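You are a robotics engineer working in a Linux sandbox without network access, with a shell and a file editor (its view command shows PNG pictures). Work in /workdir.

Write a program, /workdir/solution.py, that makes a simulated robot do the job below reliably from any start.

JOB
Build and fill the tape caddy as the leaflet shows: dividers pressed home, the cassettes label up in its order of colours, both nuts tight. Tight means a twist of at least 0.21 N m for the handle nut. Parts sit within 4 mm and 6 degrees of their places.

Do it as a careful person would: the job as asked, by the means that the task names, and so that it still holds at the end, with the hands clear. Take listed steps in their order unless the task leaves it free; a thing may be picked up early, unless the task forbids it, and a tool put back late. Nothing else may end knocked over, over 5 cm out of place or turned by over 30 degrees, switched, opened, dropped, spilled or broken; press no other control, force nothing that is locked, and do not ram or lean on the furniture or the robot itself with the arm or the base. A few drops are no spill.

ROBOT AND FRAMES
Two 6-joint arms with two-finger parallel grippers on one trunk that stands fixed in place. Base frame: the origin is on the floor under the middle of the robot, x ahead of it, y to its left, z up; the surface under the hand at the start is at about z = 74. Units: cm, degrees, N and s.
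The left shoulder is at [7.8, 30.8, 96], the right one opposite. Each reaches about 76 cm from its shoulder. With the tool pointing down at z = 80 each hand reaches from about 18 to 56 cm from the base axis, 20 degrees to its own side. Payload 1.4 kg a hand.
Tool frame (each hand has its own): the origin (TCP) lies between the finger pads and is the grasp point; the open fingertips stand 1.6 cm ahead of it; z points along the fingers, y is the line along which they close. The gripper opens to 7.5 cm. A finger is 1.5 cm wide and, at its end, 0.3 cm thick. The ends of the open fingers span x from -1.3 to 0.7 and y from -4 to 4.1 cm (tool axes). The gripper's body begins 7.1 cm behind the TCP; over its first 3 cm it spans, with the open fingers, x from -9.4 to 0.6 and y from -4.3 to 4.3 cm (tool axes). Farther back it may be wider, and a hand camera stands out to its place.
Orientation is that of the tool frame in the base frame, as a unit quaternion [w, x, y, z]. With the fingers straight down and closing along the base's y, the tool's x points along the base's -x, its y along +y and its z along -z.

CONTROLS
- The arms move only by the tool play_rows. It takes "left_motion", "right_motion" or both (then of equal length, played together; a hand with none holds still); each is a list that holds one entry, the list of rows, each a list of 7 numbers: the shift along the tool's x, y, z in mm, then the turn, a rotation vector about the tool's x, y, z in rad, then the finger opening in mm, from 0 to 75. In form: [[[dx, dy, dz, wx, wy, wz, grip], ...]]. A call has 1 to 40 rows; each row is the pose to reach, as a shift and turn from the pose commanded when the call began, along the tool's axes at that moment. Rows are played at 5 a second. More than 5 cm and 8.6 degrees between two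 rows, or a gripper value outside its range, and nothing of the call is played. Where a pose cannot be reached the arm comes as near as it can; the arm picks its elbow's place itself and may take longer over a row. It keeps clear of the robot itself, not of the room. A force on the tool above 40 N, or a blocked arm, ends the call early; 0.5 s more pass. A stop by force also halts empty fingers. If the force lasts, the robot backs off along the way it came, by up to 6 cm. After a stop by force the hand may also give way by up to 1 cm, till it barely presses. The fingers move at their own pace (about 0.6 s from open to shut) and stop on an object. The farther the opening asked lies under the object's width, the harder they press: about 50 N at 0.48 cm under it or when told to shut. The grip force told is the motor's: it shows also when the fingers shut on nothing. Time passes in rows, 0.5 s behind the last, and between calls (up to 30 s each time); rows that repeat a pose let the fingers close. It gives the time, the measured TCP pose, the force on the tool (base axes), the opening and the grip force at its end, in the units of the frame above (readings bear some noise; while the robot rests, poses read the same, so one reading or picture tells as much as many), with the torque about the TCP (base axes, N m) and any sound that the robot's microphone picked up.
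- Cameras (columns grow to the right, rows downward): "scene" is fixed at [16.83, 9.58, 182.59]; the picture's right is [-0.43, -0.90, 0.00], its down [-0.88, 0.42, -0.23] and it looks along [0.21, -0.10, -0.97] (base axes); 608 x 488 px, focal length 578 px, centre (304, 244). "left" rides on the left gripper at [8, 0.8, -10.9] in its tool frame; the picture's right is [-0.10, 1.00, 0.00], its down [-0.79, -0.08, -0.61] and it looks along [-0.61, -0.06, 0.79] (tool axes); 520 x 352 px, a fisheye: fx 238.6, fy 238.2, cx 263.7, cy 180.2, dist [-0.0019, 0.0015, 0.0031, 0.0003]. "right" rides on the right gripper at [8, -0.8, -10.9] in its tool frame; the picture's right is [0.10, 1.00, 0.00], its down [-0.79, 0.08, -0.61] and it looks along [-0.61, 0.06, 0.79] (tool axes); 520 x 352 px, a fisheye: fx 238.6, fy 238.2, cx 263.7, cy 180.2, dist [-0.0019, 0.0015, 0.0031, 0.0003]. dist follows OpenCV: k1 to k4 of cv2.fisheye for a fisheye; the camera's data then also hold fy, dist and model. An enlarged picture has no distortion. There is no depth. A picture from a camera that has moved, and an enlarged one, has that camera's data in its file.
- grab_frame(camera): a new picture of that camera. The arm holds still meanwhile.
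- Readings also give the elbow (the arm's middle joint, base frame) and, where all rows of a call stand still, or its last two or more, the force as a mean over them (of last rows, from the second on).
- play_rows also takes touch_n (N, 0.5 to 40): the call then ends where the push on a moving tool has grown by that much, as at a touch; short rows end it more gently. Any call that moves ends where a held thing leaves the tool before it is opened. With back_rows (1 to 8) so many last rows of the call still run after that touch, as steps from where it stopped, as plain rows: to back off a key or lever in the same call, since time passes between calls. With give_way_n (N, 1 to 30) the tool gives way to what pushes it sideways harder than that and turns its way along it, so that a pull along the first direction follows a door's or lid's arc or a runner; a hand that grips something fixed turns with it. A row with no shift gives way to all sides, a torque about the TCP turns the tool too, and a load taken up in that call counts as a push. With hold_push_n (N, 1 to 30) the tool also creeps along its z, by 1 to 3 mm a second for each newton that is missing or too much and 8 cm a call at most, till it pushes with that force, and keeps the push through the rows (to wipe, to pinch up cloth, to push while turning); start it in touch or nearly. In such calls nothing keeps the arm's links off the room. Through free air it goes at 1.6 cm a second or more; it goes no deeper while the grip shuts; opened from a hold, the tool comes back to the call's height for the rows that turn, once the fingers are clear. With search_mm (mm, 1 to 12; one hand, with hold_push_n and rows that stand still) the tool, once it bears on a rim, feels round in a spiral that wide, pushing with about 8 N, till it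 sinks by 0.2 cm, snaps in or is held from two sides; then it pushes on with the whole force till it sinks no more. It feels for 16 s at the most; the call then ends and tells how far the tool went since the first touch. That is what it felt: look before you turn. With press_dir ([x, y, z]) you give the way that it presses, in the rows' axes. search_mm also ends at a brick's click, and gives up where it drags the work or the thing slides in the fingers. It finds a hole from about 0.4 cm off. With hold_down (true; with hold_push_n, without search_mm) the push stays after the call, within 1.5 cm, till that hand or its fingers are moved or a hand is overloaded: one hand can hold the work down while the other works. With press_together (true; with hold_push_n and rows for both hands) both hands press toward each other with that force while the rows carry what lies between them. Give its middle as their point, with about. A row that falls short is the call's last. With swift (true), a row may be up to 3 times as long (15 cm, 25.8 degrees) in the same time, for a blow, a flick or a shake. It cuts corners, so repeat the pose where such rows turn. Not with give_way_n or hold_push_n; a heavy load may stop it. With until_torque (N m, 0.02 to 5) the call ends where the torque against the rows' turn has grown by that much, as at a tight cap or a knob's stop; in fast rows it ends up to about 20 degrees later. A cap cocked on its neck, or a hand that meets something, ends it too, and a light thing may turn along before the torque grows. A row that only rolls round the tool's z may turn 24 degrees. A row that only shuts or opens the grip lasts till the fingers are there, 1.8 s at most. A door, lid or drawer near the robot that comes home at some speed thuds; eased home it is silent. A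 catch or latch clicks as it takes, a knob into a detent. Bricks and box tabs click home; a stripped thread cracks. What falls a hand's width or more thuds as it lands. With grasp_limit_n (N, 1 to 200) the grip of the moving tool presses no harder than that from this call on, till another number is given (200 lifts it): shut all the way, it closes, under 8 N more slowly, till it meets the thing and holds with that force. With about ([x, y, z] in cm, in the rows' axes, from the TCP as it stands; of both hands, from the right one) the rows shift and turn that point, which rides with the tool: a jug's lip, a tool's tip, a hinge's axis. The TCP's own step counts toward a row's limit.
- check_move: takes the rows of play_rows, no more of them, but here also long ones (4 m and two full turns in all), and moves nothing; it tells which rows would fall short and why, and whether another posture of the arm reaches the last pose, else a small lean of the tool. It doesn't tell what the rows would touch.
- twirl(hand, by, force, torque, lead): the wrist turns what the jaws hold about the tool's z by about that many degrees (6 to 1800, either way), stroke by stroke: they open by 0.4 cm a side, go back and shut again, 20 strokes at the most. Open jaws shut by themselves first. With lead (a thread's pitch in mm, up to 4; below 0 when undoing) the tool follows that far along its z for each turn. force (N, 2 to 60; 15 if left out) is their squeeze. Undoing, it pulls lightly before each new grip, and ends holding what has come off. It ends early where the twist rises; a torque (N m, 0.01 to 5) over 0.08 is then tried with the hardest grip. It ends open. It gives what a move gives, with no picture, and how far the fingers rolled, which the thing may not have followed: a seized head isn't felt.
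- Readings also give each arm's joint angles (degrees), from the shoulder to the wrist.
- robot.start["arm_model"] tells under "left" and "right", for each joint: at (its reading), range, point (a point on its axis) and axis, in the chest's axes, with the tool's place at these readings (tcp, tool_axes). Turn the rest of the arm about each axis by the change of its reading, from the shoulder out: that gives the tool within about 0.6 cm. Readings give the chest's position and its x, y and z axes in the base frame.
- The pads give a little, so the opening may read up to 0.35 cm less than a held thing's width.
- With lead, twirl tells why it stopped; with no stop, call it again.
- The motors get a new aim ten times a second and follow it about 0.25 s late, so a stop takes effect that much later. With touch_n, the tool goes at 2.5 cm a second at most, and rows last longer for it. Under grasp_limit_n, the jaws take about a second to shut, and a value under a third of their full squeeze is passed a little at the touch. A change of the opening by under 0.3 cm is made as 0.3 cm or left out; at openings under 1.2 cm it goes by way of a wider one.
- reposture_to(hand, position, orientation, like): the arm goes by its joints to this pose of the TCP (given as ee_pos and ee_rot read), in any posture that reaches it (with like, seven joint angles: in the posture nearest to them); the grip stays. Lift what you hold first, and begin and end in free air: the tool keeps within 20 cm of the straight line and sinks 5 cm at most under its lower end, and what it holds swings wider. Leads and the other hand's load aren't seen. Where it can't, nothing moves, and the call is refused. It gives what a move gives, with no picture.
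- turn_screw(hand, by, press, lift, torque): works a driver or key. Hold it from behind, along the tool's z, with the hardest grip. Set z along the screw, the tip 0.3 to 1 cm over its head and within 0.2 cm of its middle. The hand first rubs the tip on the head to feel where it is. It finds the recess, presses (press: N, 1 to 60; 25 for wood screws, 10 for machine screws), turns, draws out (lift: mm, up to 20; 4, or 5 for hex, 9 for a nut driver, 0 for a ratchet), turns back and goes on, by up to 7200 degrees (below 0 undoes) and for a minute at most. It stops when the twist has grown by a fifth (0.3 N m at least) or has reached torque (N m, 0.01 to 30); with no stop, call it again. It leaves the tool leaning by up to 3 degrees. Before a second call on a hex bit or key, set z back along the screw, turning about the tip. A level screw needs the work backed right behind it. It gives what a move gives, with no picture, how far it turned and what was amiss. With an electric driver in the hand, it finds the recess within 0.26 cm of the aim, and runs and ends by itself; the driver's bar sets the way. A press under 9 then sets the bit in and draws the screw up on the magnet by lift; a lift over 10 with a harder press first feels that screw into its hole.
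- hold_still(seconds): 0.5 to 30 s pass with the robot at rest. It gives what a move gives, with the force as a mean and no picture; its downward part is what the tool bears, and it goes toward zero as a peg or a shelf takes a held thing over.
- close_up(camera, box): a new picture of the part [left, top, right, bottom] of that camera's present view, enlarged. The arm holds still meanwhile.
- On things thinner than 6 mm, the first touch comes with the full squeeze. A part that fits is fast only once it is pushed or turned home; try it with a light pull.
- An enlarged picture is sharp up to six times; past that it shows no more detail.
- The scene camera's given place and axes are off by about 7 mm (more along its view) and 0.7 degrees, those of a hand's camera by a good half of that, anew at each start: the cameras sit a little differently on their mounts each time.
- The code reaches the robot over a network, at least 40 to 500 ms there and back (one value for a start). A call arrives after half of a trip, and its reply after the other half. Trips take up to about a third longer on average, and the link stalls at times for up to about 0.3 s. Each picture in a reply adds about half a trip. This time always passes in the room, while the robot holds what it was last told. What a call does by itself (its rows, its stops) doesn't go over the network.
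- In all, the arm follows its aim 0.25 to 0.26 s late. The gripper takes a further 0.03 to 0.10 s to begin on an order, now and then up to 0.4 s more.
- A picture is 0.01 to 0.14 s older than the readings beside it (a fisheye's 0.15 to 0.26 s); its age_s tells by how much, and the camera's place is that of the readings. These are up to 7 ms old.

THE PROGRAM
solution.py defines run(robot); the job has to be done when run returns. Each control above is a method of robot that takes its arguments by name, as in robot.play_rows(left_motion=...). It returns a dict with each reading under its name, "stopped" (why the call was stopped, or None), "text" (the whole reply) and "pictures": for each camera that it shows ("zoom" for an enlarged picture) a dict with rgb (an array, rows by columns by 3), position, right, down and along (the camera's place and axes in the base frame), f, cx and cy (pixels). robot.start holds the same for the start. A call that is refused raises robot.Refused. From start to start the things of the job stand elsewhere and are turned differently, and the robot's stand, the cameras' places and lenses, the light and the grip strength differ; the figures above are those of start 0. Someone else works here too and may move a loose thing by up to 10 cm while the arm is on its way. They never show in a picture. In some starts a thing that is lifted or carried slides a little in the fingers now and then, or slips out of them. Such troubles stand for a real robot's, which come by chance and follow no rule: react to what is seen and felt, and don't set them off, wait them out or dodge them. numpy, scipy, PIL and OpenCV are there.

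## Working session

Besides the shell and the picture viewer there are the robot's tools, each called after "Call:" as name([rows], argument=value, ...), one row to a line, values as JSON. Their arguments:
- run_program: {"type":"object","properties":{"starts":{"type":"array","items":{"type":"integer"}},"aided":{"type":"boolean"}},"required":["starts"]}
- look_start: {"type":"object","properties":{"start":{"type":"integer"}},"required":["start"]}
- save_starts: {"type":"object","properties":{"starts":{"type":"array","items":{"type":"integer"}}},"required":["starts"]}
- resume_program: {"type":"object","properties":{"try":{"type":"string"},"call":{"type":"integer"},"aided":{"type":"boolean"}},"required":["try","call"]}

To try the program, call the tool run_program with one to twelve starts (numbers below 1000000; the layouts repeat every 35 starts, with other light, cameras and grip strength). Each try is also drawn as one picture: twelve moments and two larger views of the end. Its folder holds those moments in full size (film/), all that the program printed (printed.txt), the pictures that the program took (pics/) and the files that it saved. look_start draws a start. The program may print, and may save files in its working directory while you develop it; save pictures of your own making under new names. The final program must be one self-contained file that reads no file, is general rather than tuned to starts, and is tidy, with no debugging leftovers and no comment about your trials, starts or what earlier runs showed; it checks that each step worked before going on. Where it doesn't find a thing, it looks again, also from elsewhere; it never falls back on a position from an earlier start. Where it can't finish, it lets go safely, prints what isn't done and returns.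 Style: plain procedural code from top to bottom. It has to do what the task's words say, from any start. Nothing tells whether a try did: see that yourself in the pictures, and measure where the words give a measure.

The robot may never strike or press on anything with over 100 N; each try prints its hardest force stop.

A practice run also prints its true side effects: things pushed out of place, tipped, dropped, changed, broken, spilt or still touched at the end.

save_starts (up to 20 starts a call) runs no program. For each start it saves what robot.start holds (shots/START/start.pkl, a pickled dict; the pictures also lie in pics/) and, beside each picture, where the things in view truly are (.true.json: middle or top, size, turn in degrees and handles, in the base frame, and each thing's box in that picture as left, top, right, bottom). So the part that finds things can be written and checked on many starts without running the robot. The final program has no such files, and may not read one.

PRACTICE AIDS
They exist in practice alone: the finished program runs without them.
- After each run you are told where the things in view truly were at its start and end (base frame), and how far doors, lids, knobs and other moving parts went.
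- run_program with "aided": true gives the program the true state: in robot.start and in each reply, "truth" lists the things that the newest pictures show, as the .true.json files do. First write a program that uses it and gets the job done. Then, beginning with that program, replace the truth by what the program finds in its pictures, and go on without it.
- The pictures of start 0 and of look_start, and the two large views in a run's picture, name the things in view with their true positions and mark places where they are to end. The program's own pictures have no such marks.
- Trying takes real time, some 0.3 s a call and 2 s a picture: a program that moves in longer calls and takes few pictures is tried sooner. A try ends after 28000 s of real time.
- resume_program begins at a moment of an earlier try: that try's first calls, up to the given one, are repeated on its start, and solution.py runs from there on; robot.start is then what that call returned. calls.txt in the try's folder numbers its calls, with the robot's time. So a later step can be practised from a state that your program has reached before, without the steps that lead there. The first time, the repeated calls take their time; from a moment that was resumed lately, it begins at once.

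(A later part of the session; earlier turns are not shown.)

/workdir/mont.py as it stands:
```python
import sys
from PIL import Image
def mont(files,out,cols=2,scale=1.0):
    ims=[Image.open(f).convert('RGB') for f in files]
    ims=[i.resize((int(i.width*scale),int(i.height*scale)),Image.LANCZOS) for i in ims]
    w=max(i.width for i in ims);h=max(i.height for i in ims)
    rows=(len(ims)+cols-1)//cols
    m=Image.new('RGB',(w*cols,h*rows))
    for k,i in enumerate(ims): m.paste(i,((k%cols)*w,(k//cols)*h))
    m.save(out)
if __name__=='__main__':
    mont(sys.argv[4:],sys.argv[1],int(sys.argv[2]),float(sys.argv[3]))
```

```bash
cd /workdir && cat src/act.py; ls runs/055_start100 | grep -v "^o0" ; ls runs/055_start100/pics | awk -F_ '$1>=180 && $1<=200' | head -30; cat dev.py | head -60
```

```text
# ---------------------------------------------------------------- picking up and putting down

SQUEEZE = dict(divider=200, upright=200, handle=200, cassette=20, nut=30, bottle=12, base=30)
STIFFNESS = np.array([4.0, 3.6, 3.6, 0.23, 0.25, 0.2]) / DEG


def feel(hand):
    """What the arm reads now, to be compared with later readings."""
    return np.clip(ARM[hand]["force"][2], -3, 3) / 2, min(lag(hand), 0.4)


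def touching(hand, free=(0.0, 0.0), more=0.0):
    """Whether the arm bears on something, by a force beyond what the joints' friction shows in free air."""
    pushed = ARM[hand]["force"][2] > free[0] + max(3.5, 3 * np.median(ARM[hand]["unrest"])) + more
    return lag(hand) > free[1] + (0.05 if pushed else 0.9) or ARM[hand]["leaning"]


def levers(hand, q, point):
    """The joints' torques, in N m, for each newton along x, y and z at a point given in the tool frame."""
    T, points, axes = forward(hand, q)
    return np.cross(axes, (apply(T, point) - points) / 100)


def bent(hand):
    """How far the load bends the arm upward, which its motors don't read."""
    lever = levers(hand, ARM[hand]["joints"], 0 * UP)[:, 2]
    return 100 * lever @ (VALUE[hand + " sag"] * lever) * max(ARM[hand]["force"][2] - 1.5, 0)


def push(hand, rest, point, force):
    """Command the soft joints beyond a posture so that a point of the tool pushes straight down with a force."""
    low, high = ARM[hand]["range"].T + np.array([[0.02], [-0.02]])
    T = forward(hand, np.clip(rest - force * levers(hand, rest, point)[:, 2] / STIFFNESS, low, high))[0]
    return play(hand, line(ARM[hand]["command"], T, 0.4, 2 * DEG) + [T])


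def settle(hand, goal, points, tolerance):
    """Correct the tool's pose till points that ride with it are this near to their places."""
    for _ in range(7):
        miss = np.linalg.norm((apply(where(hand), points) - apply(goal, points)) * [1, 1, 0.3], axis=1).max()
        if miss < tolerance or np.linalg.norm(ARM[hand]["force"]) > 14 or np.linalg.norm(trail(hand)) > 1.4:
            break
        nudge(hand, goal, gain=1.0 if miss > 0.3 else 0.75)
        tolerance *= 1.12
    log("settled", _, miss, ARM[hand]["force"])


def sink(hand, depth, step=0.5, aim=None):
    """Move the command straight down, whatever the tool meets, and sideways halfway to over the pose aimed at."""
    T, command = where(hand), ARM[hand]["command"]
    over = T if aim is None else moved(T, 0.5 * offset(T, up(T[2, 3] - aim[2, 3]) @ aim))
    goal = command @ inv(reading_for(hand, T)) @ reading_for(hand, up(-depth) @ over)
    return play(hand, line(command, goal, step) + [goal])


def workable(hand, T, path, name, opening):
    """Whether the arm can follow a path without the gripper or the arm touching other things."""
    there = np.array(path) @ T
    q, room = solve(hand, there)
    balls = [place_balls(there, hand_balls(hand, round(opening, 1))), arm_balls(hand, q)[..., :5, :]]
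    return room.min() > 0.3 and clearance(np.concatenate(balls, -2), obstacles([name])).min() > 0.03


def hover_height(hand, T, least):
    """The lowest height over a tool pose at which the hand is in free air, or the freest within reach."""
    heights = least + np.arange(0, 7, 0.75)
    room = solve(hand, up(heights) @ T)[1]
    gap = clearance(place_balls(up(heights) @ T, carried_balls(hand)), obstacles(), 1.5)
    return heights[np.argmax(np.where(np.minimum.accumulate(room) > 0.5, gap, -9))]


def forget(name):
    """A thing isn't where it was thought to be: from now on its place is unknown."""
    log("LOST", name)
    LAST_SEEN[name] = THING[name].get("fell from", where(name))[:3, 3] * [1, 1, 0] + TABLE * UP
    if PARENT[name] in HANDS:
        ARM[PARENT[name]].update(held=None, grip=75.0)
    PARENT[name] = None
    ROOM["moved"].add(name)
    del THING[name]


def in_place(name):
    """Ask the scene camera whether the base or the rack still stands where it did, and note it if not."""
    if look("scene", [name], border=40)[name] is False or not THING[name].get("in sight"):
        log("SHIFTED", name)
        ROOM["moved"].add(name)
    return name not in ROOM["moved"]


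def check_things(camera, names, **options):
    """Look, and forget the parts that are gone. Tells whether all things are still where they were."""
    gone = [name for name, verdict in look(camera, names, ends=True, **options).items()
            if verdict is False and PARENT[name] in (None, "rack")]
    shifted = [name for name in FIXTURES if any(name in (n, PARENT[n]) for n in gone) and not in_place(name)]
    lost = [name for name in gone if name not in FIXTURES and PARENT[name] not in shifted
            and (name in names or PARENT[name] is None)]
    for name in lost:
        forget(name)
    return not (lost or shifted)


def check_table():
    """Whether all that is loose on the table still is where it was."""
    loose = [name for name in THING if PARENT[name] is None and name != "leaflet"]
    for name in loose:
        loosen(name, slack(name, 0.02, 0.1))
    return check_things("scene", loose)


def approach(hand, goal, also):
    """Go to a posture, but stop short of it to see whether anything was moved meanwhile."""
    return reach(hand, goal, also, 12) and check_table() and reach(hand, goal, also)


def check_hold(name):
    """Look how a part lies in the fingers now. Tells whether it is still there."""
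    if not holding(name):
        forget(name)
        return False
    loosen(name, slack(name, 0.04, 0.5))
    look(PARENT[name], [name], ends=True)
    return True


def close_in(name, hand, G, opening):
    """Bring the tool down to the pose G in a thing's frame, checking on the way that the thing is still there.
    Tells whether it got there."""
    a = ARM[hand]
    a["grip"] = 10 * opening
    tips = np.array([(0, s * a["grip"] / 20, 1.5) for s in (-1, 1)])
    for short in (12, 0):
        T = where(name) @ G
        height = hover_height(hand, T, 2.0)
        if not reach(hand, solve_exactly(hand, up(height) @ T), [solve_exactly(hand, T)], short):
            return False
        loosen(name, slack(name, 0.03, 0.3))
        if short and not check_table() or not check_things(hand, [name], neighbours=True, border=120 if short else 30):
            return False
        if np.abs(offset(T, where(name) @ G) / [1, 1, 1, 0.2, 0.2, 0.2]).max() > 1.2:
            return False
        if not workable(hand, where(name) @ G, PICK_PATH, name, a["grip"] / 10):
            log("not workable")
            return False
    settle(hand, up(height) @ where(name) @ G, tips, 0.2)
    for level in np.linspace(height, 0, int(height / 1.3) + 2)[1:]:
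        nudge(hand, up(level) @ where(name) @ G)
        if touching(hand, more=3):
            log("BLOCKED on pick", level, lag(hand), a["force"])
            rise(hand, height)
            return False
    look(hand, [name])
    settle(hand, where(name) @ G, tips, 0.13)
    return True


def grip(name, hand, G, width, opening):
    """Shut the fingers on a thing. Tells whether they hold it."""
    if not close_in(name, hand, G, opening):
        return False
    set_grip(hand, 0, grasp_limit_n=SQUEEZE[kind_of(name)])
    log("gripped", name, ARM[hand]["gap"], width)
    if width - 0.4 < ARM[hand]["gap"] < width + 0.25:
        return True
    set_grip(hand, opening)
    loosen(name, slack(name, 0.4, 6))
    rise(hand, hover_height(hand, where(hand), 2.0))
    return False


def pick(name, hand, start, G, width):
    """Grip a part and lift it. Tells whether that worked."""
    kind = THING[name]["kind"]
    turn_block(name, pose((inv(where(name)) @ start)[:3, :3], 0 * UP) if kind in ROUND else np.eye(4))
    if not grip(name, hand, G, width, opening_for(kind, width)):
        return False
    take_hold(name, hand, width)
    rise(hand, HOVER[kind] + 0.5 if kind == "cassette" or over_base(where(name)) else 3.5)
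    return check_hold(name)


def take_hold(name, hand, width):
    """Tell the filter that the fingers have shut on a part, which lies flat and centred between them."""
    attach(name, hand)
    ARM[hand]["held"], THING[name]["width"] = name, width
    T = VALUE[name]
    A = adjoint(inv(T))
    loosen(name, A @ variances([0.03, 0.3, 0.03], [3, 0.6, 3]) @ A.T)
    axis = T[:3, np.argmax(np.abs(T[1, :3]))]
    T = pose(rot(np.cross(axis * np.sign(axis[1]), [0, 1, 0])), 0 * UP) @ T
    observe(hand, name, shift([0, -T[1, 3], 0]) @ T, A @ variances([5, 0.04, 5], [0.4, 30, 0.4]) @ A.T)
    THING[name]["gripped"] = VALUE[name]


def let_go(name, parent, rest, noise):
    """Open the fingers; the part then rests at about this pose in its new parent's frame. Lifts the hand clear."""
    hand = PARENT[name]
    relax(hand)
    attach(name, parent)
    loosen(name, variances(0.1, 1.5))
    observe(parent, name, rest, noise)
    ARM[hand]["held"] = None
    set_grip(hand, opening_for(THING[name]["kind"], THING[name]["width"]))
    rise(hand, hover_height(hand, where(hand), 3.0) + 0.5)


def put(name, goal):
    """Set a held part down on the table. Tells whether that worked."""
    hand = PARENT[name]
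    T = goal @ inv(VALUE[name])
    height = hover_height(hand, T, 2.5)
    there = approach(hand, solve_exactly(hand, up(height) @ T), [solve_exactly(hand, T)])
    if not check_hold(name) or not there:
        return False
    T, opening = goal @ inv(VALUE[name]), opening_for(kind_of(name), THING[name]["width"])
    lift = next((h for h in (0, 0.3, 0.6, 0.9) if workable(hand, up(h) @ T, PICK_PATH, name, opening)), None)
    if lift is None:
        log("not workable")
        return False
    nudge(hand, up(lift + 0.55) @ T, 1.0)
    settle(hand, up(lift + 0.55) @ T, apply(VALUE[name], part_balls(kind_of(name))[::5, :3]), 0.25)
    free = feel(hand)
    for _ in range(7 + int(lift / 0.22)):
        sink(hand, 0.22, 0.15)
        log("put", where(name)[2, 3] - goal[2, 3], lag(hand), ARM[hand]["force"])
        if touching(hand, free) or where(name)[2, 3] < goal[2, 3] - 0.12:
            break
    let_go(name, None, goal, level_cov(goal, 5, 30))
    return check_things(hand, [name], border=30)


def lay_down(hand):
    """Lower what a hand holds till it touches, and let go of it there."""
    name, free = ARM[hand]["held"], feel(hand)
    for _ in range(80):
        if holding(name) and not touching(hand, free):
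            sink(hand, 0.5)
    if name:
        let_go(name, None, where(name), variances(1.0, 10))
calls.txt
film
film.png
log.txt
pics
printed.txt
rec.pkl
solution.py
state0043.pkl
state0354.pkl
state0420.pkl
182_zoom.json
182_zoom.png
186_zoom.json
186_zoom.png
189_zoom.json
189_zoom.png
192_zoom.json
192_zoom.png
193_left.json
193_left.png
194_zoom.json
194_zoom.png
196_zoom.json
196_zoom.png
199_zoom.json
199_zoom.png
import sys,pickle,json,os,time
MODS='kin state cam shapes parts track look find move plan goal survey act fit screw drag job'.split()+os.environ.get('MORE','').split()
for _m in MODS:
    exec(compile(open(os.environ.get('SRC','/workdir/src')+f'/{_m}.py').read(),f'/workdir/src/{_m}.py','exec'))
np.set_printoptions(precision=3,suppress=True,linewidth=200)
def shot(s): return pickle.load(open(f'/workdir/shots/{s}/start.pkl','rb'))
def bgr(pic,scale=1): return cv2.resize(np.ascontiguousarray(pic['rgb'][...,::-1]),None,fx=scale,fy=scale,interpolation=cv2.INTER_CUBIC if scale>=1 else cv2.INTER_AREA)
def dots(im,uv,scale=1,col=(0,0,255),r=14):
    for u in uv: cv2.circle(im,(int(((u[0]+.5)*scale-.5)*16),int(((u[1]+.5)*scale-.5)*16)),r,col,-1,cv2.LINE_AA,4)
    return im
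def draw(pic,names=None,scale=1,im=None,col=(0,0,255),step=7.0):
    if im is None: im=bgr(pic,scale)
    for n in names or THING:
        T=relative(pic['camera']+' camera',n)[0]
        m=edge_samples(pic,T,THING[n]['shape'],surroundings(pic,[n]),step)
        dots(im,project(pic,apply(T,m['X'])),scale,col)
    return im
def sheet(ims,out,cols=4):
    h=max(i.shape[0] for i in ims); w=max(i.shape[1] for i in ims)
    ims=[np.pad(i,((0,h-i.shape[0]),(0,w-i.shape[1]),(0,0))) for i in ims]
    while len(ims)%cols: ims.append(ims[0]*0)
    cv2.imwrite(out,np.vstack([np.hstack(ims[i:i+cols]) for i in range(0,len(ims),cols)]))
def truth_of(s):
    out=[]
    for c in ('scene','right','left'):
        for t in json.load(open(f'/workdir/shots/{s}/pics/000_{c}.true.json'))['things']:
            if not any(t['centre']==o['centre'] for o in out): out.append(t)
    return out
exec(open('/workdir/src/devtruth.py').read())
def load_state(path='/workdir/v/state0.pkl'):
    for d,s in zip((VALUE,BLOCK,PARENT,THING,FILTER,ARM),pickle.load(open(path,'rb'))): d.clear(); d.update(s)
def sync(l):
    for h in HANDS: note_joints(h,inverse(h,read_pose(l['r'],h))[0]); ARM[h]['gap']=l['r'][h+'_finger_gap']
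    return adopt(l['pic'],l['cam'])
def all_points(pic,T,shape,step=12.0):
    P=[]
    for Ts,s in spread_out(shape,T):
        if s['edges']:
            for p,t in outline(s,inv(Ts)[:3,3],step*np.linalg.norm(Ts[:3,3])/pic['f']): P.append(apply(Ts,p))
    return np.vstack(P)
def fit_geometry(views,g,names,rounds=(10,8,6,5,4,3,3),sd=0.3):
    from scipy.spatial import cKDTree
    for reach in rounds:
        H=np.eye(len(names))/sd**2; b=np.zeros(len(names)); store=[]; allm=[]
        for v in views:
            pic,T=v['pic'],v['T']; make=lambda g:part_shape(v['kind'],v['colour'],g)
            m=edge_samples(pic,T,make(g),v['others'],12.0)
            if len(m['X'])<6: store.append(None); continue
            found,trust,J=edge_offsets(pic,T,m,reach)
            P=apply(T,m['X']); K=[]
            for n in names:
                Q=all_points(pic,T,make({**g,n:g[n]+1e-3})); d,i=cKDTree(Q).query(P)
                k=np.sum((project(pic,Q[i])-project(pic,P))*m['across'],1)/1e-3; k[d>0.02]=0; K.append(k)
            K=np.array(K).T
            w=trust/(1+(found/(0.4*reach))**2)**2/3
            pr=np.linalg.inv(v['cov'])
            A=J.T@(J*w[:,None])+pr; Bm=J.T@(K*w[:,None]); a=J.T@(w*found)-pr@offset(v['T0'],T)
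            H+=K.T@(K*w[:,None])-Bm.T@np.linalg.solve(A,Bm); b+=K.T@(w*found)-Bm.T@np.linalg.solve(A,a)
            store.append((A,Bm,a)); allm.append(found[trust>0.3])
        d=np.linalg.solve(H,b)
```

```bash
cd /workdir && python mont.py v/m.jpg 3 1 runs/055_start100/pics/{186_zoom,189_zoom,192_zoom,193_left,196_zoom,199_zoom}.png; cat src/fit.py
```

```text
# ---------------------------------------------------------------- fitting a part to the base

def lower_corners(name):
    corners = corners_of(name)
    return corners[np.argsort(corners[:, 2])[:4]]


def doubt(name):
    """The standard error, sideways, of a held part's lower corners against the base."""
    T, _, cov = relative("base", name)
    J = [T[:2, :3] @ np.c_[np.eye(3), -np.cross(np.eye(3), p)] for p in apply(inv(where(name)), lower_corners(name))]
    return max(np.linalg.eigvalsh(j @ cov @ j.T).max() for j in J) ** 0.5


def tool_for(name, seat, height=0.0):
    """The tool's pose that holds a part so high over its seat."""
    return up(height) @ where("base") @ seat @ inv(VALUE[name])


def height_over(name, seat):
    return relative("base", name)[0][2, 3] - seat[2, 3] + bent(PARENT[name])


def watch(name, seat):
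    """Bring the free hand's camera to where it sees a held part from the side. Tells whether it got there."""
    hand, points = PARENT[name], corners_of(name)
    own = unit((points.mean(0) - where(hand + " camera")[:3, 3]) * [1, 1, 0])
    ARM[hand]["claims"] = [solve_exactly(hand, tool_for(name, seat, h)) for h in (0, 3)]
    ARM[other(hand)]["grip"] = 75.0
    q = find_view(other(hand), points, (20, 34), lambda sight: 3 * (sight @ own) ** 2, [name], (15, 60))
    there = q is not None and go(other(hand), q)
    ARM[hand]["claims"] = []
    return there


def sight_in(name, seat, cameras):
    """Measure where a part stands against the base. Tells whether the base is still in its place."""
    beside = [n for n in riders("base") if kind_of(n) == "divider" and 1 < abs(VALUE[n][0, 3] - seat[0, 3]) < 4]
    for camera in cameras:
        points = np.vstack([corners_of(name), lower_corners(name) - 2.0 * UP])
        if look(camera, ["base"], points, 200 if camera in HANDS else 90)["base"] is False:
            if not in_place("base"):
                return False
            if camera in HANDS:
                loosen(camera + " stretch", STRETCH)
        look(camera, ["base", *beside, name], points, 20 if camera in HANDS else 40)
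        log("sighted", camera, "doubt %.3f" % doubt(name), offset(seat, relative("base", name)[0]) * [1, 1, 1, 57, 57, 57])
    return True


def bear_down(hand, point, forces, depth):
    """Push a point of the tool straight down, harder and harder, till something snaps or gives way by depth.
    Tells whether it did either."""
    top, rest, snaps = apply(where(hand), point)[2] + bent(hand), ARM[hand]["joints"], ROOM["snaps"]
    for force in forces:
        reply = push(hand, rest, point, force)
        sunk = top - apply(where(hand), point)[2] - bent(hand)
        done = ROOM["snaps"] > snaps or sunk > depth
        log("push", force, sunk, ARM[hand]["force"], reply.get("heard"))
        if done or reply["stopped"] or ARM[hand]["force"][2] > 31:
            break
    relax(hand)
    return done


def press_top(hand, name, most):
    """Press on the middle of a part's top with the shut fingertips, which hover over it."""
    set_grip(hand, 0, grasp_limit_n=20)
    R = where(hand)[:3, :3]
    tip = np.array([-np.clip(4 * R[2, 0], -0.55, 0.55), 0, 1.6])
    top = where(name)[:3, 3] * [1, 1, 0] + corners_of(name)[:, 2].max() * UP
    T = pose(R, top - R @ tip)
    if workable(hand, T, PICK_PATH[:1], name, 0.0):
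        nudge(hand, up(0.7) @ T)
        settle(hand, up(0.7) @ T, tip[None], 0.1)
        free = feel(hand)
        for _ in range(8):
            sink(hand, 0.25, 0.2, T)
            if touching(hand, free):
                bear_down(hand, tip, range(6, most, 4), 1.2)
                break
        rise(hand, 2.5)
    set_grip(hand, 4)


def astray(pic, name, seat):
    """Match a part in its seat and as if caught on what it has to pass. Gives the best match's share of edges and
    how far that lies from the seat, as a share of what is allowed, or None if the picture can't tell."""
    caught = [(RAIL / 2, 0.083), (RAIL / 2, -0.083)] if kind_of(name) == "cassette" else [(1.1, 0)]
    fits = []
    for z, lean in caught + [(0, 0)]:
        set_block(name, up(z) @ seat @ pose(rot([lean, 0, 0]), 0 * UP), variances([0.1, 0.25, 0.2], [2, 2, 1]), "base")
        fit = fit_thing(pic, name)
        miss = offset(seat, moved(VALUE[name], fit["change"])) / [0.4, 0.55, 0.35, 3.2 * DEG, 5.5 * DEG, 5.5 * DEG]
        fits.append((fit["share"] - 0.03 * (z > 0), np.abs(miss).max()))
    log("inspected", name, pic["camera"], np.array(fits).ravel(), fit["count"], miss)
    if vanished(pic, name) or fit["count"] > 27 and max(fits)[0] < 0.4:
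        return 0.0, np.inf
    if fit["count"] < 12 or max(fits)[0] < 0.55:
        return None
    set_block(name, seat, variances([0.08, 0.1, 0.05], [0.5, 2, 1]), "base")
    track(pic, name)
    keep(pic, [name])
    return max(fits)


def inspect(name, seat, hand):
    """Look from the side whether a part sits on its seat. If it doesn't, it counts as loose again."""
    sights, good, bad, length = [], 0, 0, where(name)[:3, np.argmax(SIZE[kind_of(name)][:2])]
    for camera, distances in ((hand, (16, 28)), (other(hand), (18, 34)), (hand, (22, 36)), (other(hand), (24, 40))):
        if abs(good - bad) < 2 and take_view(camera, corners_of(name), distances, hidden=[name], slopes=(25, 55),
                                             liking=lambda sight: unlike(sights)(sight) + 5 * (sight @ length) ** 2):
            sights.append(sight_line(camera, where(name)[:3, 3]))
            if look(camera, ["base"], corners_of(name), 200)["base"] is False and not in_place("base"):
                relocate("base")
                continue
            seen = astray(snapshot(camera, corners_of(name), 20), name, seat)
            if seen:
                good += (seen[1] < 1) * (2 if seen[0] > 0.85 and seen[1] < 0.6 else 1)
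                bad += seen[1] >= 1
    if bad > good:
        attach(name, None)
        loosen(name, variances(0.3, 4))
    return bad <= good


def finish(name, seat, snaps):
    """Press a divider home, let go of the part and check it. Tells whether it sits as it should."""
    hand, kind = PARENT[name], THING[name]["kind"]
    if kind == "divider" and ROOM["snaps"] == snaps:
        bear_down(hand, VALUE[name][:3, 3], range(8, 32, 4), 0.7)
    play_left = variances([0.08, 0.08, 0.2], [1, 1, 30 if kind in ROUND else 0.8])
    let_go(name, "base", seat, play_left / 12 if ROOM["snaps"] > snaps else play_left)
    for _ in range(3):
        if kind == "divider" and ROOM["snaps"] == snaps and sight_in(name, seat, [hand]):
            press_top(hand, name, 48)
    log("FITTED", name, ROOM["snaps"] - snaps, offset(seat, VALUE[name]) * [10, 10, 10, 57, 57, 57])
    return kind == "nut" or kind == "divider" and ROOM["snaps"] > snaps or inspect(name, seat, hand)


def line_up(name, seat, height, off, tolerance):
    """Hold a part so high over its seat and so far off its line."""
    hand, T = PARENT[name], shift(off) @ tool_for(name, seat, height)
    if holding(name):
        settle(hand, T, apply(inv(where(hand)), lower_corners(name)), tolerance)


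def threaded(name, seat):
    """Whether a held part is on a rod, where it jams as soon as it leans."""
    kind = kind_of(name)
    return kind in ("upright", "handle") and holding(name) and height_over(name, seat) < ENTRY[kind] - 1


def unthread(name, seat):
    """Draw a part back up its rod in short steps, easing off where it jams. If it stays on, leave it there."""
    hand = PARENT[name]
    for _ in range(24):
        if threaded(name, seat):
            step = 1.0 if lag(hand) > -0.9 else -0.3
            goal = reading_for(hand, tool_for(name, seat, height_over(name, seat) + step))
            play(hand, line(ARM[hand]["command"], goal, 0.3) + [goal])
    if threaded(name, seat):
        lay_down(hand)


def lower(name, seat, gate, floor, off):
    """Lower a held part past the height of a gate, at first so far off its line, till it is down to the floor
    or something stops it or pushes it aside. Tells whether it got all the way."""
    hand, kind = PARENT[name], THING[name]["kind"]
    free, leeway = feel(hand), 0.27 if kind == "cassette" and not floor else 0.45
    for _ in range(36):
        height, aside = height_over(name, seat), offset(seat, relative("base", name)[0])[:2]
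        if not holding(name) or height < floor - 0.12:
            break
        if height > 0.3 and np.linalg.norm(aside) > leeway + np.linalg.norm(off) + 0.6 * threaded(name, seat):
            log("ASIDE", aside)
            return False
        if touching(hand, free):
            if height < 0.4 or kind == "cassette" or not bear_down(hand, VALUE[name][:3, 3], (5, 7.5, 10), 0.3):
                break
            if threaded(name, seat):
                nudge(hand, tool_for(name, seat, height_over(name, seat)))
            continue
        guided = height < gate - 0.5
        depth = np.clip(height - max(floor, 1.5), 0.3, 1.3) if guided else 0.28
        sink(hand, depth, 0.3, shift(off * (not guided)) @ tool_for(name, seat))
        log("sink", lag(hand), ARM[hand]["force"], offset(seat, relative("base", name)[0]) * [10, 10, 10, 57, 57, 57])
    return holding(name) and height_over(name, seat) < floor + dict(cassette=0.25, nut=0.3).get(kind, 0.45)


def pass_gate(name, seat, gate, floor, ways):
    """Bring a held part down past the height at which it could catch on something; where it does, measure again
    and try a little to each side, in two ways. Tells whether it got down to the floor."""
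    hand, (a, b) = PARENT[name], 0.15 * np.array(ways)
    for attempt, off in enumerate([0 * a, 0 * a, a, -a, 0 * a, b, -b]):
        if not holding(name) or lag(hand) > 1 and height_over(name, seat) > gate + 1.3:
            return False
        if not off.any():
            if not sight_in(name, seat, [hand, "scene"]):
                return False
            unsure = attempt or doubt(name) > 0.03 or leap(THING[name]["gripped"], VALUE[name]) > 0.5
            if unsure and watch(name, seat) and not sight_in(name, seat, [other(hand)]):
                return False
        if np.abs(offset(seat, relative("base", name)[0]) / [1.5, 1.5, np.inf, 0.2, 0.2, 0.4]).max() > 1:
            log("ASKEW")
            return False
        off = where("base")[:3, :2] @ off
        line_up(name, seat, gate + 0.35, off, 0.06)
        if lower(name, seat, gate, floor, off):
            return True
        unthread(name, seat)
        if not holding(name) or height_over(name, seat) > gate + 1.3:
            return False
        log("BLOCKED", name, height_over(name, seat))
        sink(hand, min(height_over(name, seat) - gate - 0.55, 0) - max(lag(hand), 0.2))
        loosen("base", slack("base", 0.05, 0.15))
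        if holding(name):
            check_hold(name)
    return False


def fit(name, seat):
    """Lower a held part into its seat, given in the base's frame, and let go. Tells whether it went home."""
    hand, kind, snaps = PARENT[name], THING[name]["kind"], ROOM["snaps"]
    beside = kind == "cassette" and abs(seat[0, 3] - MIDDLE) > 2.5 * PITCH
    aside = where("base")[:3, 0] * np.sign(MIDDLE - seat[0, 3]) * beside
    q = solve_exactly(hand, shift(1.2 * aside) @ tool_for(name, seat, HOVER[kind]))
    there = approach(hand, q, [solve_exactly(hand, tool_for(name, seat))])
    if not (check_hold(name) and there and sight_in(name, seat, [hand])):
        return False
    path = fitting_path(kind, where("base") @ seat)
    if not workable(hand, tool_for(name, seat), path, name, opening_for(kind, THING[name]["width"])):
        log("not workable")
        return False
    line_up(name, seat, HOVER[kind], aside, 0.25)
    nudge(hand, shift(0.35 * aside) @ tool_for(name, seat, ENTRY[kind] + 0.55), 0.8)
    gates = [(ENTRY[kind], 0, [(0, 1), (1, 0)])]
    if kind == "cassette":
        gates = [(ENTRY[kind], RAIL + 0.6, [(1, 0), (2, 0)]), (RAIL, 0, [(0, 1), (0, 2)])]
    if all(pass_gate(name, seat, *gate) for gate in gates):
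        return finish(name, seat, snaps)
    if PARENT[name] == hand:
        rise(hand, max(HOVER[kind] - height_over(name, seat), 1.5))
        check_hold(name)
    return False


def orient(name):
    """Look at a part's end faces till it is known which one has the dowel holes or the label."""
    kind, sights = THING[name]["kind"], []
    for k in range(8):
        if name not in THING or THING[name].get("oriented") or ROOM["moved"]:
            break
        T = where(name)
        hand = nearer_hand(T[:3, 3]) if k % 4 < 3 else other(nearer_hand(T[:3, 3]))
        side = np.sign(T[2, 2] if abs(T[2, 2]) > 0.7 else (-1) ** k * T[:3, 2] @ (ARM[hand]["foot"] - T[:3, 3]))
        face = apply(T, [(0, s * y, side * SIZE[kind][2] / 2) for y in MARKED[kind] for s in (-1, 1)])
        if take_view(hand, face, (16, 32), hidden=[name], slopes=(20, 88),
                     liking=lambda s: 15 * np.maximum(0.68 + side * s @ T[:3, 2], 0) + 0.3 * unlike(sights)(s)):
            sights.append(sight_line(hand, T[:3, 3]))
            if check_things(hand, [name], border=90, neighbours=True) and not THING[name].get("oriented"):
                check_things(hand, [name], border=15)
    return name in THING and "oriented" in THING[name] and not ROOM["moved"]
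```

View /workdir/v/m.jpg

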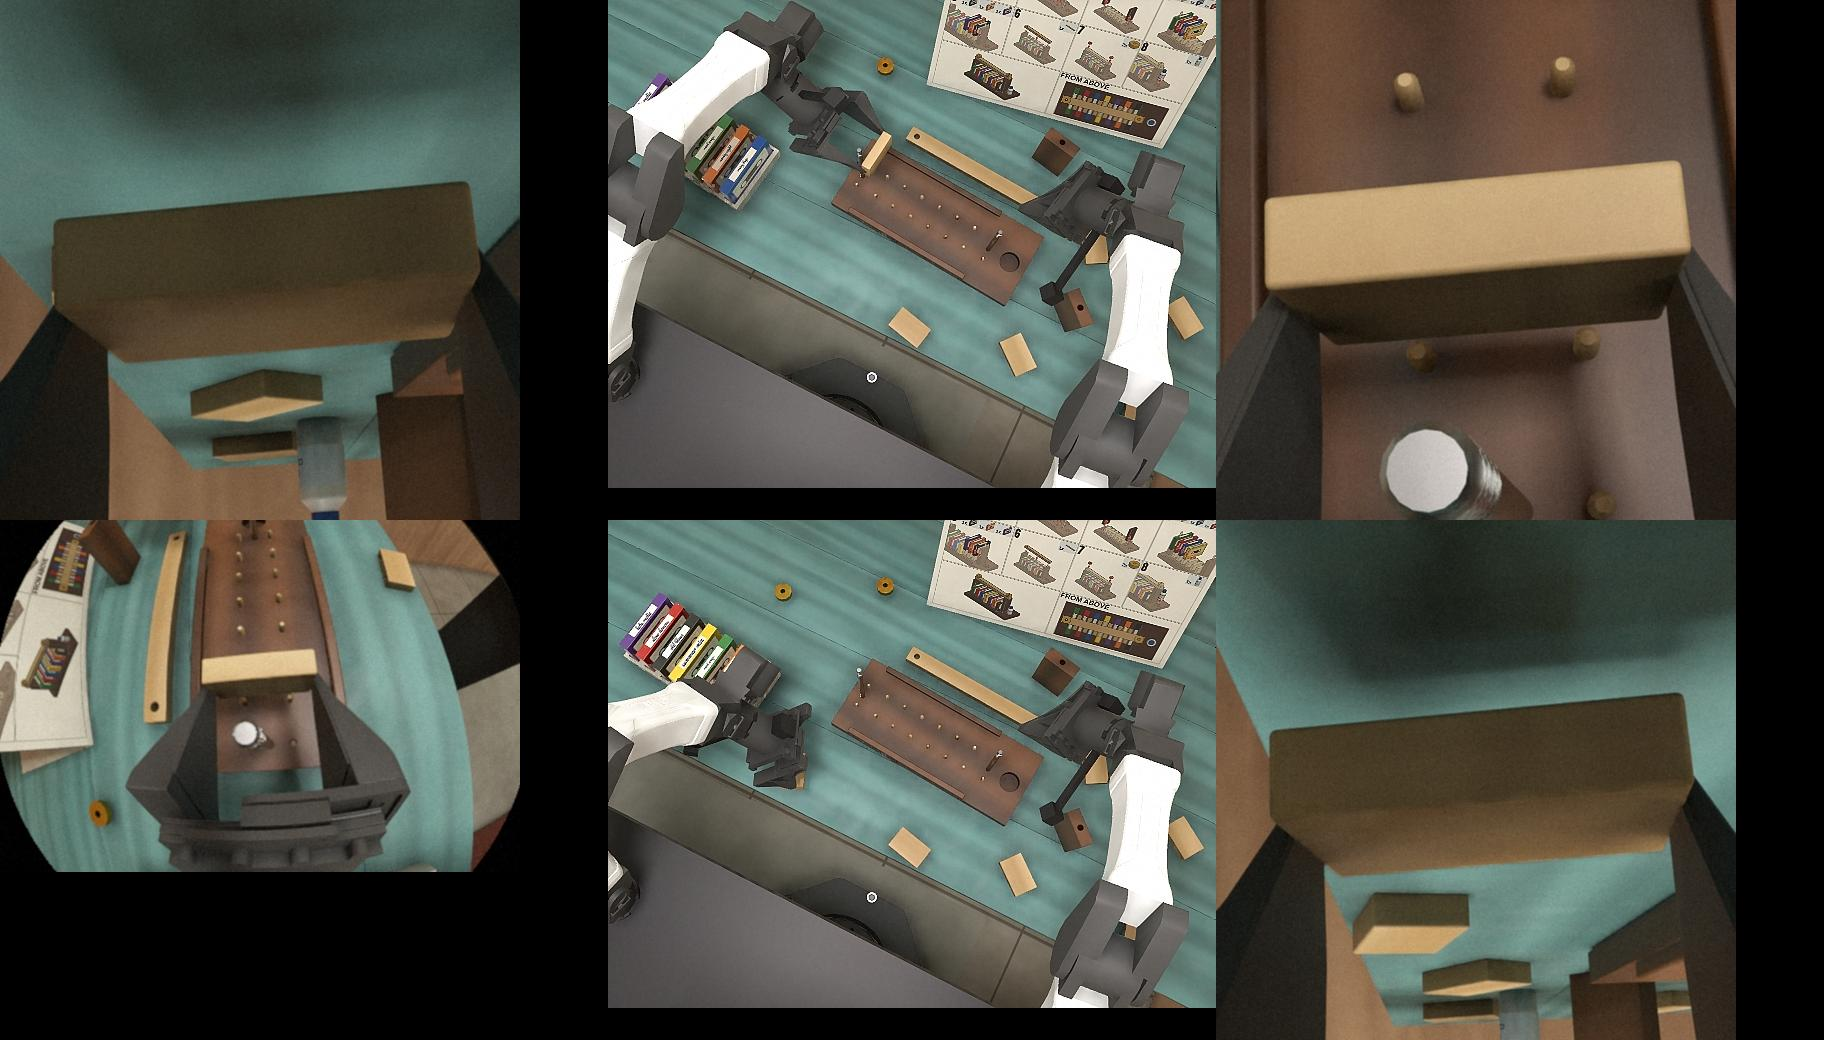

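```bash
cd /workdir && sed -n 60,140p dev.py | cut -c1-200; cat src/devrun.py | cut -c1-200; grep -n "def hand_balls" -A32 src/*.py | cut -c1-170
```

```text
        d=np.linalg.solve(H,b)
        for n,x in zip(names,d): g[n]+=x
        for v,s in zip(views,store):
            if s is not None: v['T']=moved(v['T'],np.linalg.solve(s[0],s[2]-s[1]@d))
    print('mad %.2f'%np.median(np.abs(np.concatenate(allm))),' '.join('%s=%.3f(%.3f)'%(n,g[n],s) for n,s in zip(names,np.sqrt(np.diag(np.linalg.inv(H))))))
    return g
def view_of(pic,n):
    T,H,cov=relative(pic['camera']+' camera',n)
    return dict(pic=pic,T=T,T0=T,cov=cov+variances(0.01,0.03),others=surroundings(pic,[n]),kind=THING[n]['kind'],colour=THING[n]['colour'],name=n)
def survey(s,run='012'):
    d=pickle.load(open(f'/workdir/runs/{run}_start{s}/survey.pkl','rb')); THING.clear(); start_filter(d['start']); return d['pics']
def enter(l):
    for h in HANDS: note_joints(h,l['joints'][h])
    return l['pic']

def log(*w): print(*[('%.3g'%x if isinstance(x,float) else x) for x in w])
def fake_zoom(pics):
    def snap(camera,points=None,border=8):
        if points is None: return pics[0]
        P=apply(inv(where(camera+' camera')),points)
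        inside=[p for p in pics[1:] if in_view(p,project(p,P),1).all()]
        return dict(inside[0] if inside else pics[0])
    return snap
STATE=lambda:(VALUE,BLOCK,PARENT,THING,FILTER,ARM,ROOM,LAST_SEEN)
def restore(path):
    for d,s in zip(STATE(),pickle.load(open(path,'rb'))): d.clear(); d.update(s)
def load_pic(path):
    j=json.load(open(path[:-4]+'.json')); j['rgb']=cv2.imread(path)[...,::-1].copy(); return j
_restore=restore
def restore(path):
    _restore(path)
    for h in HANDS:
        if h+' stretch' not in VALUE: set_block(h+' stretch',np.zeros(6),STRETCH)


import sys,pickle,time,os,traceback
np.set_printoptions(precision=2,suppress=True,linewidth=200)
DEV=dict(n=0,calls=0,t0=time.time(),clock=0,file=None,rec=[])
def log(*w):
    print('[%d %.0fs %.0f]'%(DEV['calls'],DEV['clock'],time.process_time()),*[('%.3g'%x if isinstance(x,float) else x) for x in w],file=DEV['file'],flush=True)
def bgr(pic,scale=1): return cv2.resize(np.ascontiguousarray(pic['rgb'][...,::-1]),None,fx=scale,fy=scale,interpolation=cv2.INTER_CUBIC if scale>=1 else cv2.INTER_AREA)
def dots(im,uv,scale=1,col=(0,0,255),r=14):
    for u in uv: cv2.circle(im,(int(((u[0]+.5)*scale-.5)*16),int(((u[1]+.5)*scale-.5)*16)),r,col,-1,cv2.LINE_AA,4)
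    return im
def draw(pic,names=None,scale=1,im=None,col=(0,0,255),step=9.0):
    if im is None: im=bgr(pic,scale)
    for n in names or THING:
        T=relative(pic['camera']+' camera',n)[0]
        m=edge_samples(pic,T,THING[n]['shape'],surroundings(pic,[n]),step)
        dots(im,project(pic,apply(T,m['X'])),scale,col)
    return im
def keep(pic,names,tag=''):
    im=draw(pic,names) if names else bgr(pic); cv2.putText(im,'%d %s %s'%(DEV['calls'],pic['camera'],tag),(4,16),0,0.55,(255,0,255),2)
    cv2.imwrite('o%04d.jpg'%DEV['calls'],im,[1,80])
STATE=lambda:(VALUE,BLOCK,PARENT,THING,FILTER,ARM,ROOM,LAST_SEEN)
def dump(pic,names):
    if DEV.get('dump') and len(names)>1: pickle.dump((STATE(),pic,names),open('look%04d.pkl'%DEV['calls'],'wb'))
def checkpoint(tag=''):
    pickle.dump(DEV['rec'],open('rec.pkl','wb'))
    pickle.dump(STATE(),open('state%04d.pkl'%DEV['calls'],'wb')); log('checkpoint',tag)
def restore(path):
    for d,s in zip(STATE(),pickle.load(open(path,'rb'))): d.clear(); d.update(s)
    DEV['calls']=int(path[-8:-4])
    for h in HANDS:
        if h+' stretch' not in VALUE: set_block(h+' stretch',np.zeros(6),STRETCH)
class Spy:
    def __init__(s,robot): s.r=robot; s.start=robot.start; s.Refused=robot.Refused
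    def __getattr__(s,name):
        f=getattr(s.r,name)
        def call(**kw):
            r=f(**kw); DEV['calls']+=1; DEV['clock']=r.get('clock',DEV['clock'])
            if 'truth' in r: DEV['truth']=r['truth']
            odd={k:v for k,v in r.items() if not k.startswith(('left_','right_','chest','head pan')) and 'joints allow' not in k and 'cx and cy' not in k and not k.startswith('stopped in') and k not i
            if name=='play_rows':
                h='left' if 'left_motion' in kw else 'right'; row=np.array(kw[h+'_motion'][0][-1]); C=moved(ARM[h]['command'],np.r_[row[:3]/10,row[3:6]])
                DEV['rec'].append((DEV['calls'],h,sys._getframe(2).f_code.co_name,sys._getframe(3).f_code.co_name,C,read_pose(r,h),r.get(h+'_mean force',r[h+'_force']),r[h+'_wrist_torque'],r[h+'_finge
            if odd: log(name,'ODD',odd)
            return r
        return call
def dev_begin(robot):
    DEV['file']=open('log.txt','w'); LINK['robot']=Spy(robot)
src/coll.py:7:def hand_balls(hand, gap):
src/coll.py-8-    """The gripper as balls (x, y, z, radius) in the tool frame; the fingers come first."""
src/coll.py-9-    balls = []
src/coll.py-10-    for z, back, thick in FINGER:
src/coll.py-11-        for x in np.linspace(back, 0.6, int((0.6 - back) / 1.1) + 2):
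src/coll.py-12-            balls += [(x, s * (gap / 2 + t), z, 0) for s in (-1, 1) for t in (0, thick)]
src/coll.py-13-    balls += [(x, y, -7.7, 1.1) for x in np.linspace(-8.5, -0.3, 6) for y in np.linspace(-3.4, 3.4, 5)]
src/coll.py-14-    balls += [(-4.4, 0, z, 3.1) for z in (-10.3, -12.3, -14.3)] + [(-8.2, 0, -9.6, 1.7)]
src/coll.py-15-    side = 0.85 if hand == "left" else -0.85
src/coll.py-16-    balls += [(x, side, -12.1, 0.7) for x in np.linspace(-1, 7, 7)] + [(8.6, side, -11.8, 1.55)]
src/coll.py-17-    return np.array(balls)
src/coll.py-18-
src/coll.py-19-
src/coll.py-20-def arm_balls(hand, q):
src/coll.py-21-    """The wrist, forearm and elbow as balls in the base frame, for joint angles of any leading shape."""
src/coll.py-22-    a = ARM[hand]
src/coll.py-23-    az, pitch = q[..., 0] * a["side"], q[..., 1] + q[..., 2] + q[..., 3]
src/coll.py-24-
src/coll.py-25-    def ray(angle):
src/coll.py-26-        return np.stack([np.sin(angle) * np.cos(az), np.sin(angle) * np.sin(az), np.cos(angle)], -1)
src/coll.py-27-
src/coll.py-28-    shoulder = [a["foot"][0], a["foot"][1], a["height"]] + a["out"] * ray(az * 0 + np.pi / 2)
src/coll.py-29-    elbow = shoulder + a["upper"] * ray(q[..., 1])
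src/coll.py-30-    fourth = elbow + a["fore"] * ray(q[..., 1] + q[..., 2] - a["bend"])
src/coll.py-31-    wrist = fourth + a["drop"] * ray(pitch)
src/coll.py-32-    points = [wrist, wrist + 5.0 * ray(pitch - np.pi / 2), fourth]
src/coll.py-33-    points += [fourth + (elbow - fourth) * k for k in (0.25, 0.5, 0.75, 1.0)]
src/coll.py-34-    points += [elbow + (shoulder - elbow) * k for k in (0.33, 0.66)]
src/coll.py-35-    radii = np.array([3.8, 3.8, 4.6, 3.8, 3.8, 4.2, 5.5, 4.0, 4.0])
src/coll.py-36-    points = np.stack(points, -2)
src/coll.py-37-    return np.concatenate([points, np.broadcast_to(radii[:, None], points.shape[:-1] + (1,))], -1)
src/coll.py-38-
src/coll.py-39-
--
src/parts.py:104:def hand_balls(hand, gap):
src/parts.py-105-    """The gripper as balls (x, y, z, radius) in the tool frame, with more margin far from the fingertips."""
src/parts.py-106-    balls = []
src/parts.py-107-    for z, back, thick in FINGER:
src/parts.py-108-        for x in np.linspace(back, 0.6, int((0.6 - back) / 1.2) + 2):
src/parts.py-109-            balls += [(x, s * (gap / 2 + t), z, np.clip(-0.05 * (z + 1), 0, 0.25)) for s in (-1, 1) for t in (0, thick)]
src/parts.py-110-    balls += [(x, y, -7.7, 1.35) for x in np.linspace(-8.5, -0.3, 6) for y in np.linspace(-3.4, 3.4, 5)]
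src/parts.py-111-    balls += [(0, y, -6.0, 1.3) for y in (-1.5, 0, 1.5) if gap > 5]
src/parts.py-112-    balls += [(-4.4, 0, z, 3.4) for z in (-10.3, -12.3, -14.3)] + [(-8.2, 0, -9.6, 2.0)]
src/parts.py-113-    side = 0.85 if hand == "left" else -0.85
src/parts.py-114-    balls += [(x, side, -12.1, 1.0) for x in np.linspace(-1, 7, 7)] + [(8.6, side, -11.8, 1.75)]
src/parts.py-115-    return np.array(balls)
src/parts.py-116-
src/parts.py-117-
src/parts.py-118-def arm_balls(hand, q):
src/parts.py-119-    """The wrist, forearm and upper arm as balls, for joint readings of any leading shape."""
src/parts.py-120-    a = ARM[hand]
src/parts.py-121-    q = q + VALUE[hand + " zero"]
src/parts.py-122-    az, pitch = q[..., 0] * a["side"], q[..., 1] + q[..., 2] + q[..., 3]
src/parts.py-123-
src/parts.py-124-    def ray(angle):
src/parts.py-125-        return np.stack([np.sin(angle) * np.cos(az), np.sin(angle) * np.sin(az), np.cos(angle)], -1)
src/parts.py-126-
src/parts.py-127-    shoulder = [a["foot"][0], a["foot"][1], a["height"]] + a["out"] * ray(az * 0 + np.pi / 2)
src/parts.py-128-    elbow = shoulder + a["upper"] * ray(q[..., 1])
src/parts.py-129-    fourth = elbow + a["fore"] * ray(q[..., 1] + q[..., 2] - a["bend"])
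src/parts.py-130-    wrist = fourth + a["drop"] * ray(pitch)
src/parts.py-131-    points = [wrist, wrist + 6.2 * ray(pitch - np.pi / 2)]
src/parts.py-132-    points += [fourth - back * ray(q[..., 1] + q[..., 2]) for back in (0, 6, 12, 18)]
src/parts.py-133-    points += [elbow + (shoulder - elbow) * k for k in (0, 0.33, 0.66, 1.0)]
src/parts.py-134-    radii = np.array([3.8, 4.7, 4.9, 3.8, 4.0, 5.6, 5.5, 4.0, 4.0, 5.0])
src/parts.py-135-    points = apply(foot_error(hand), np.stack(points, -2))
src/parts.py-136-    return np.concatenate([points, np.broadcast_to(radii[:, None], points.shape[:-1] + (1,))], -1)
```

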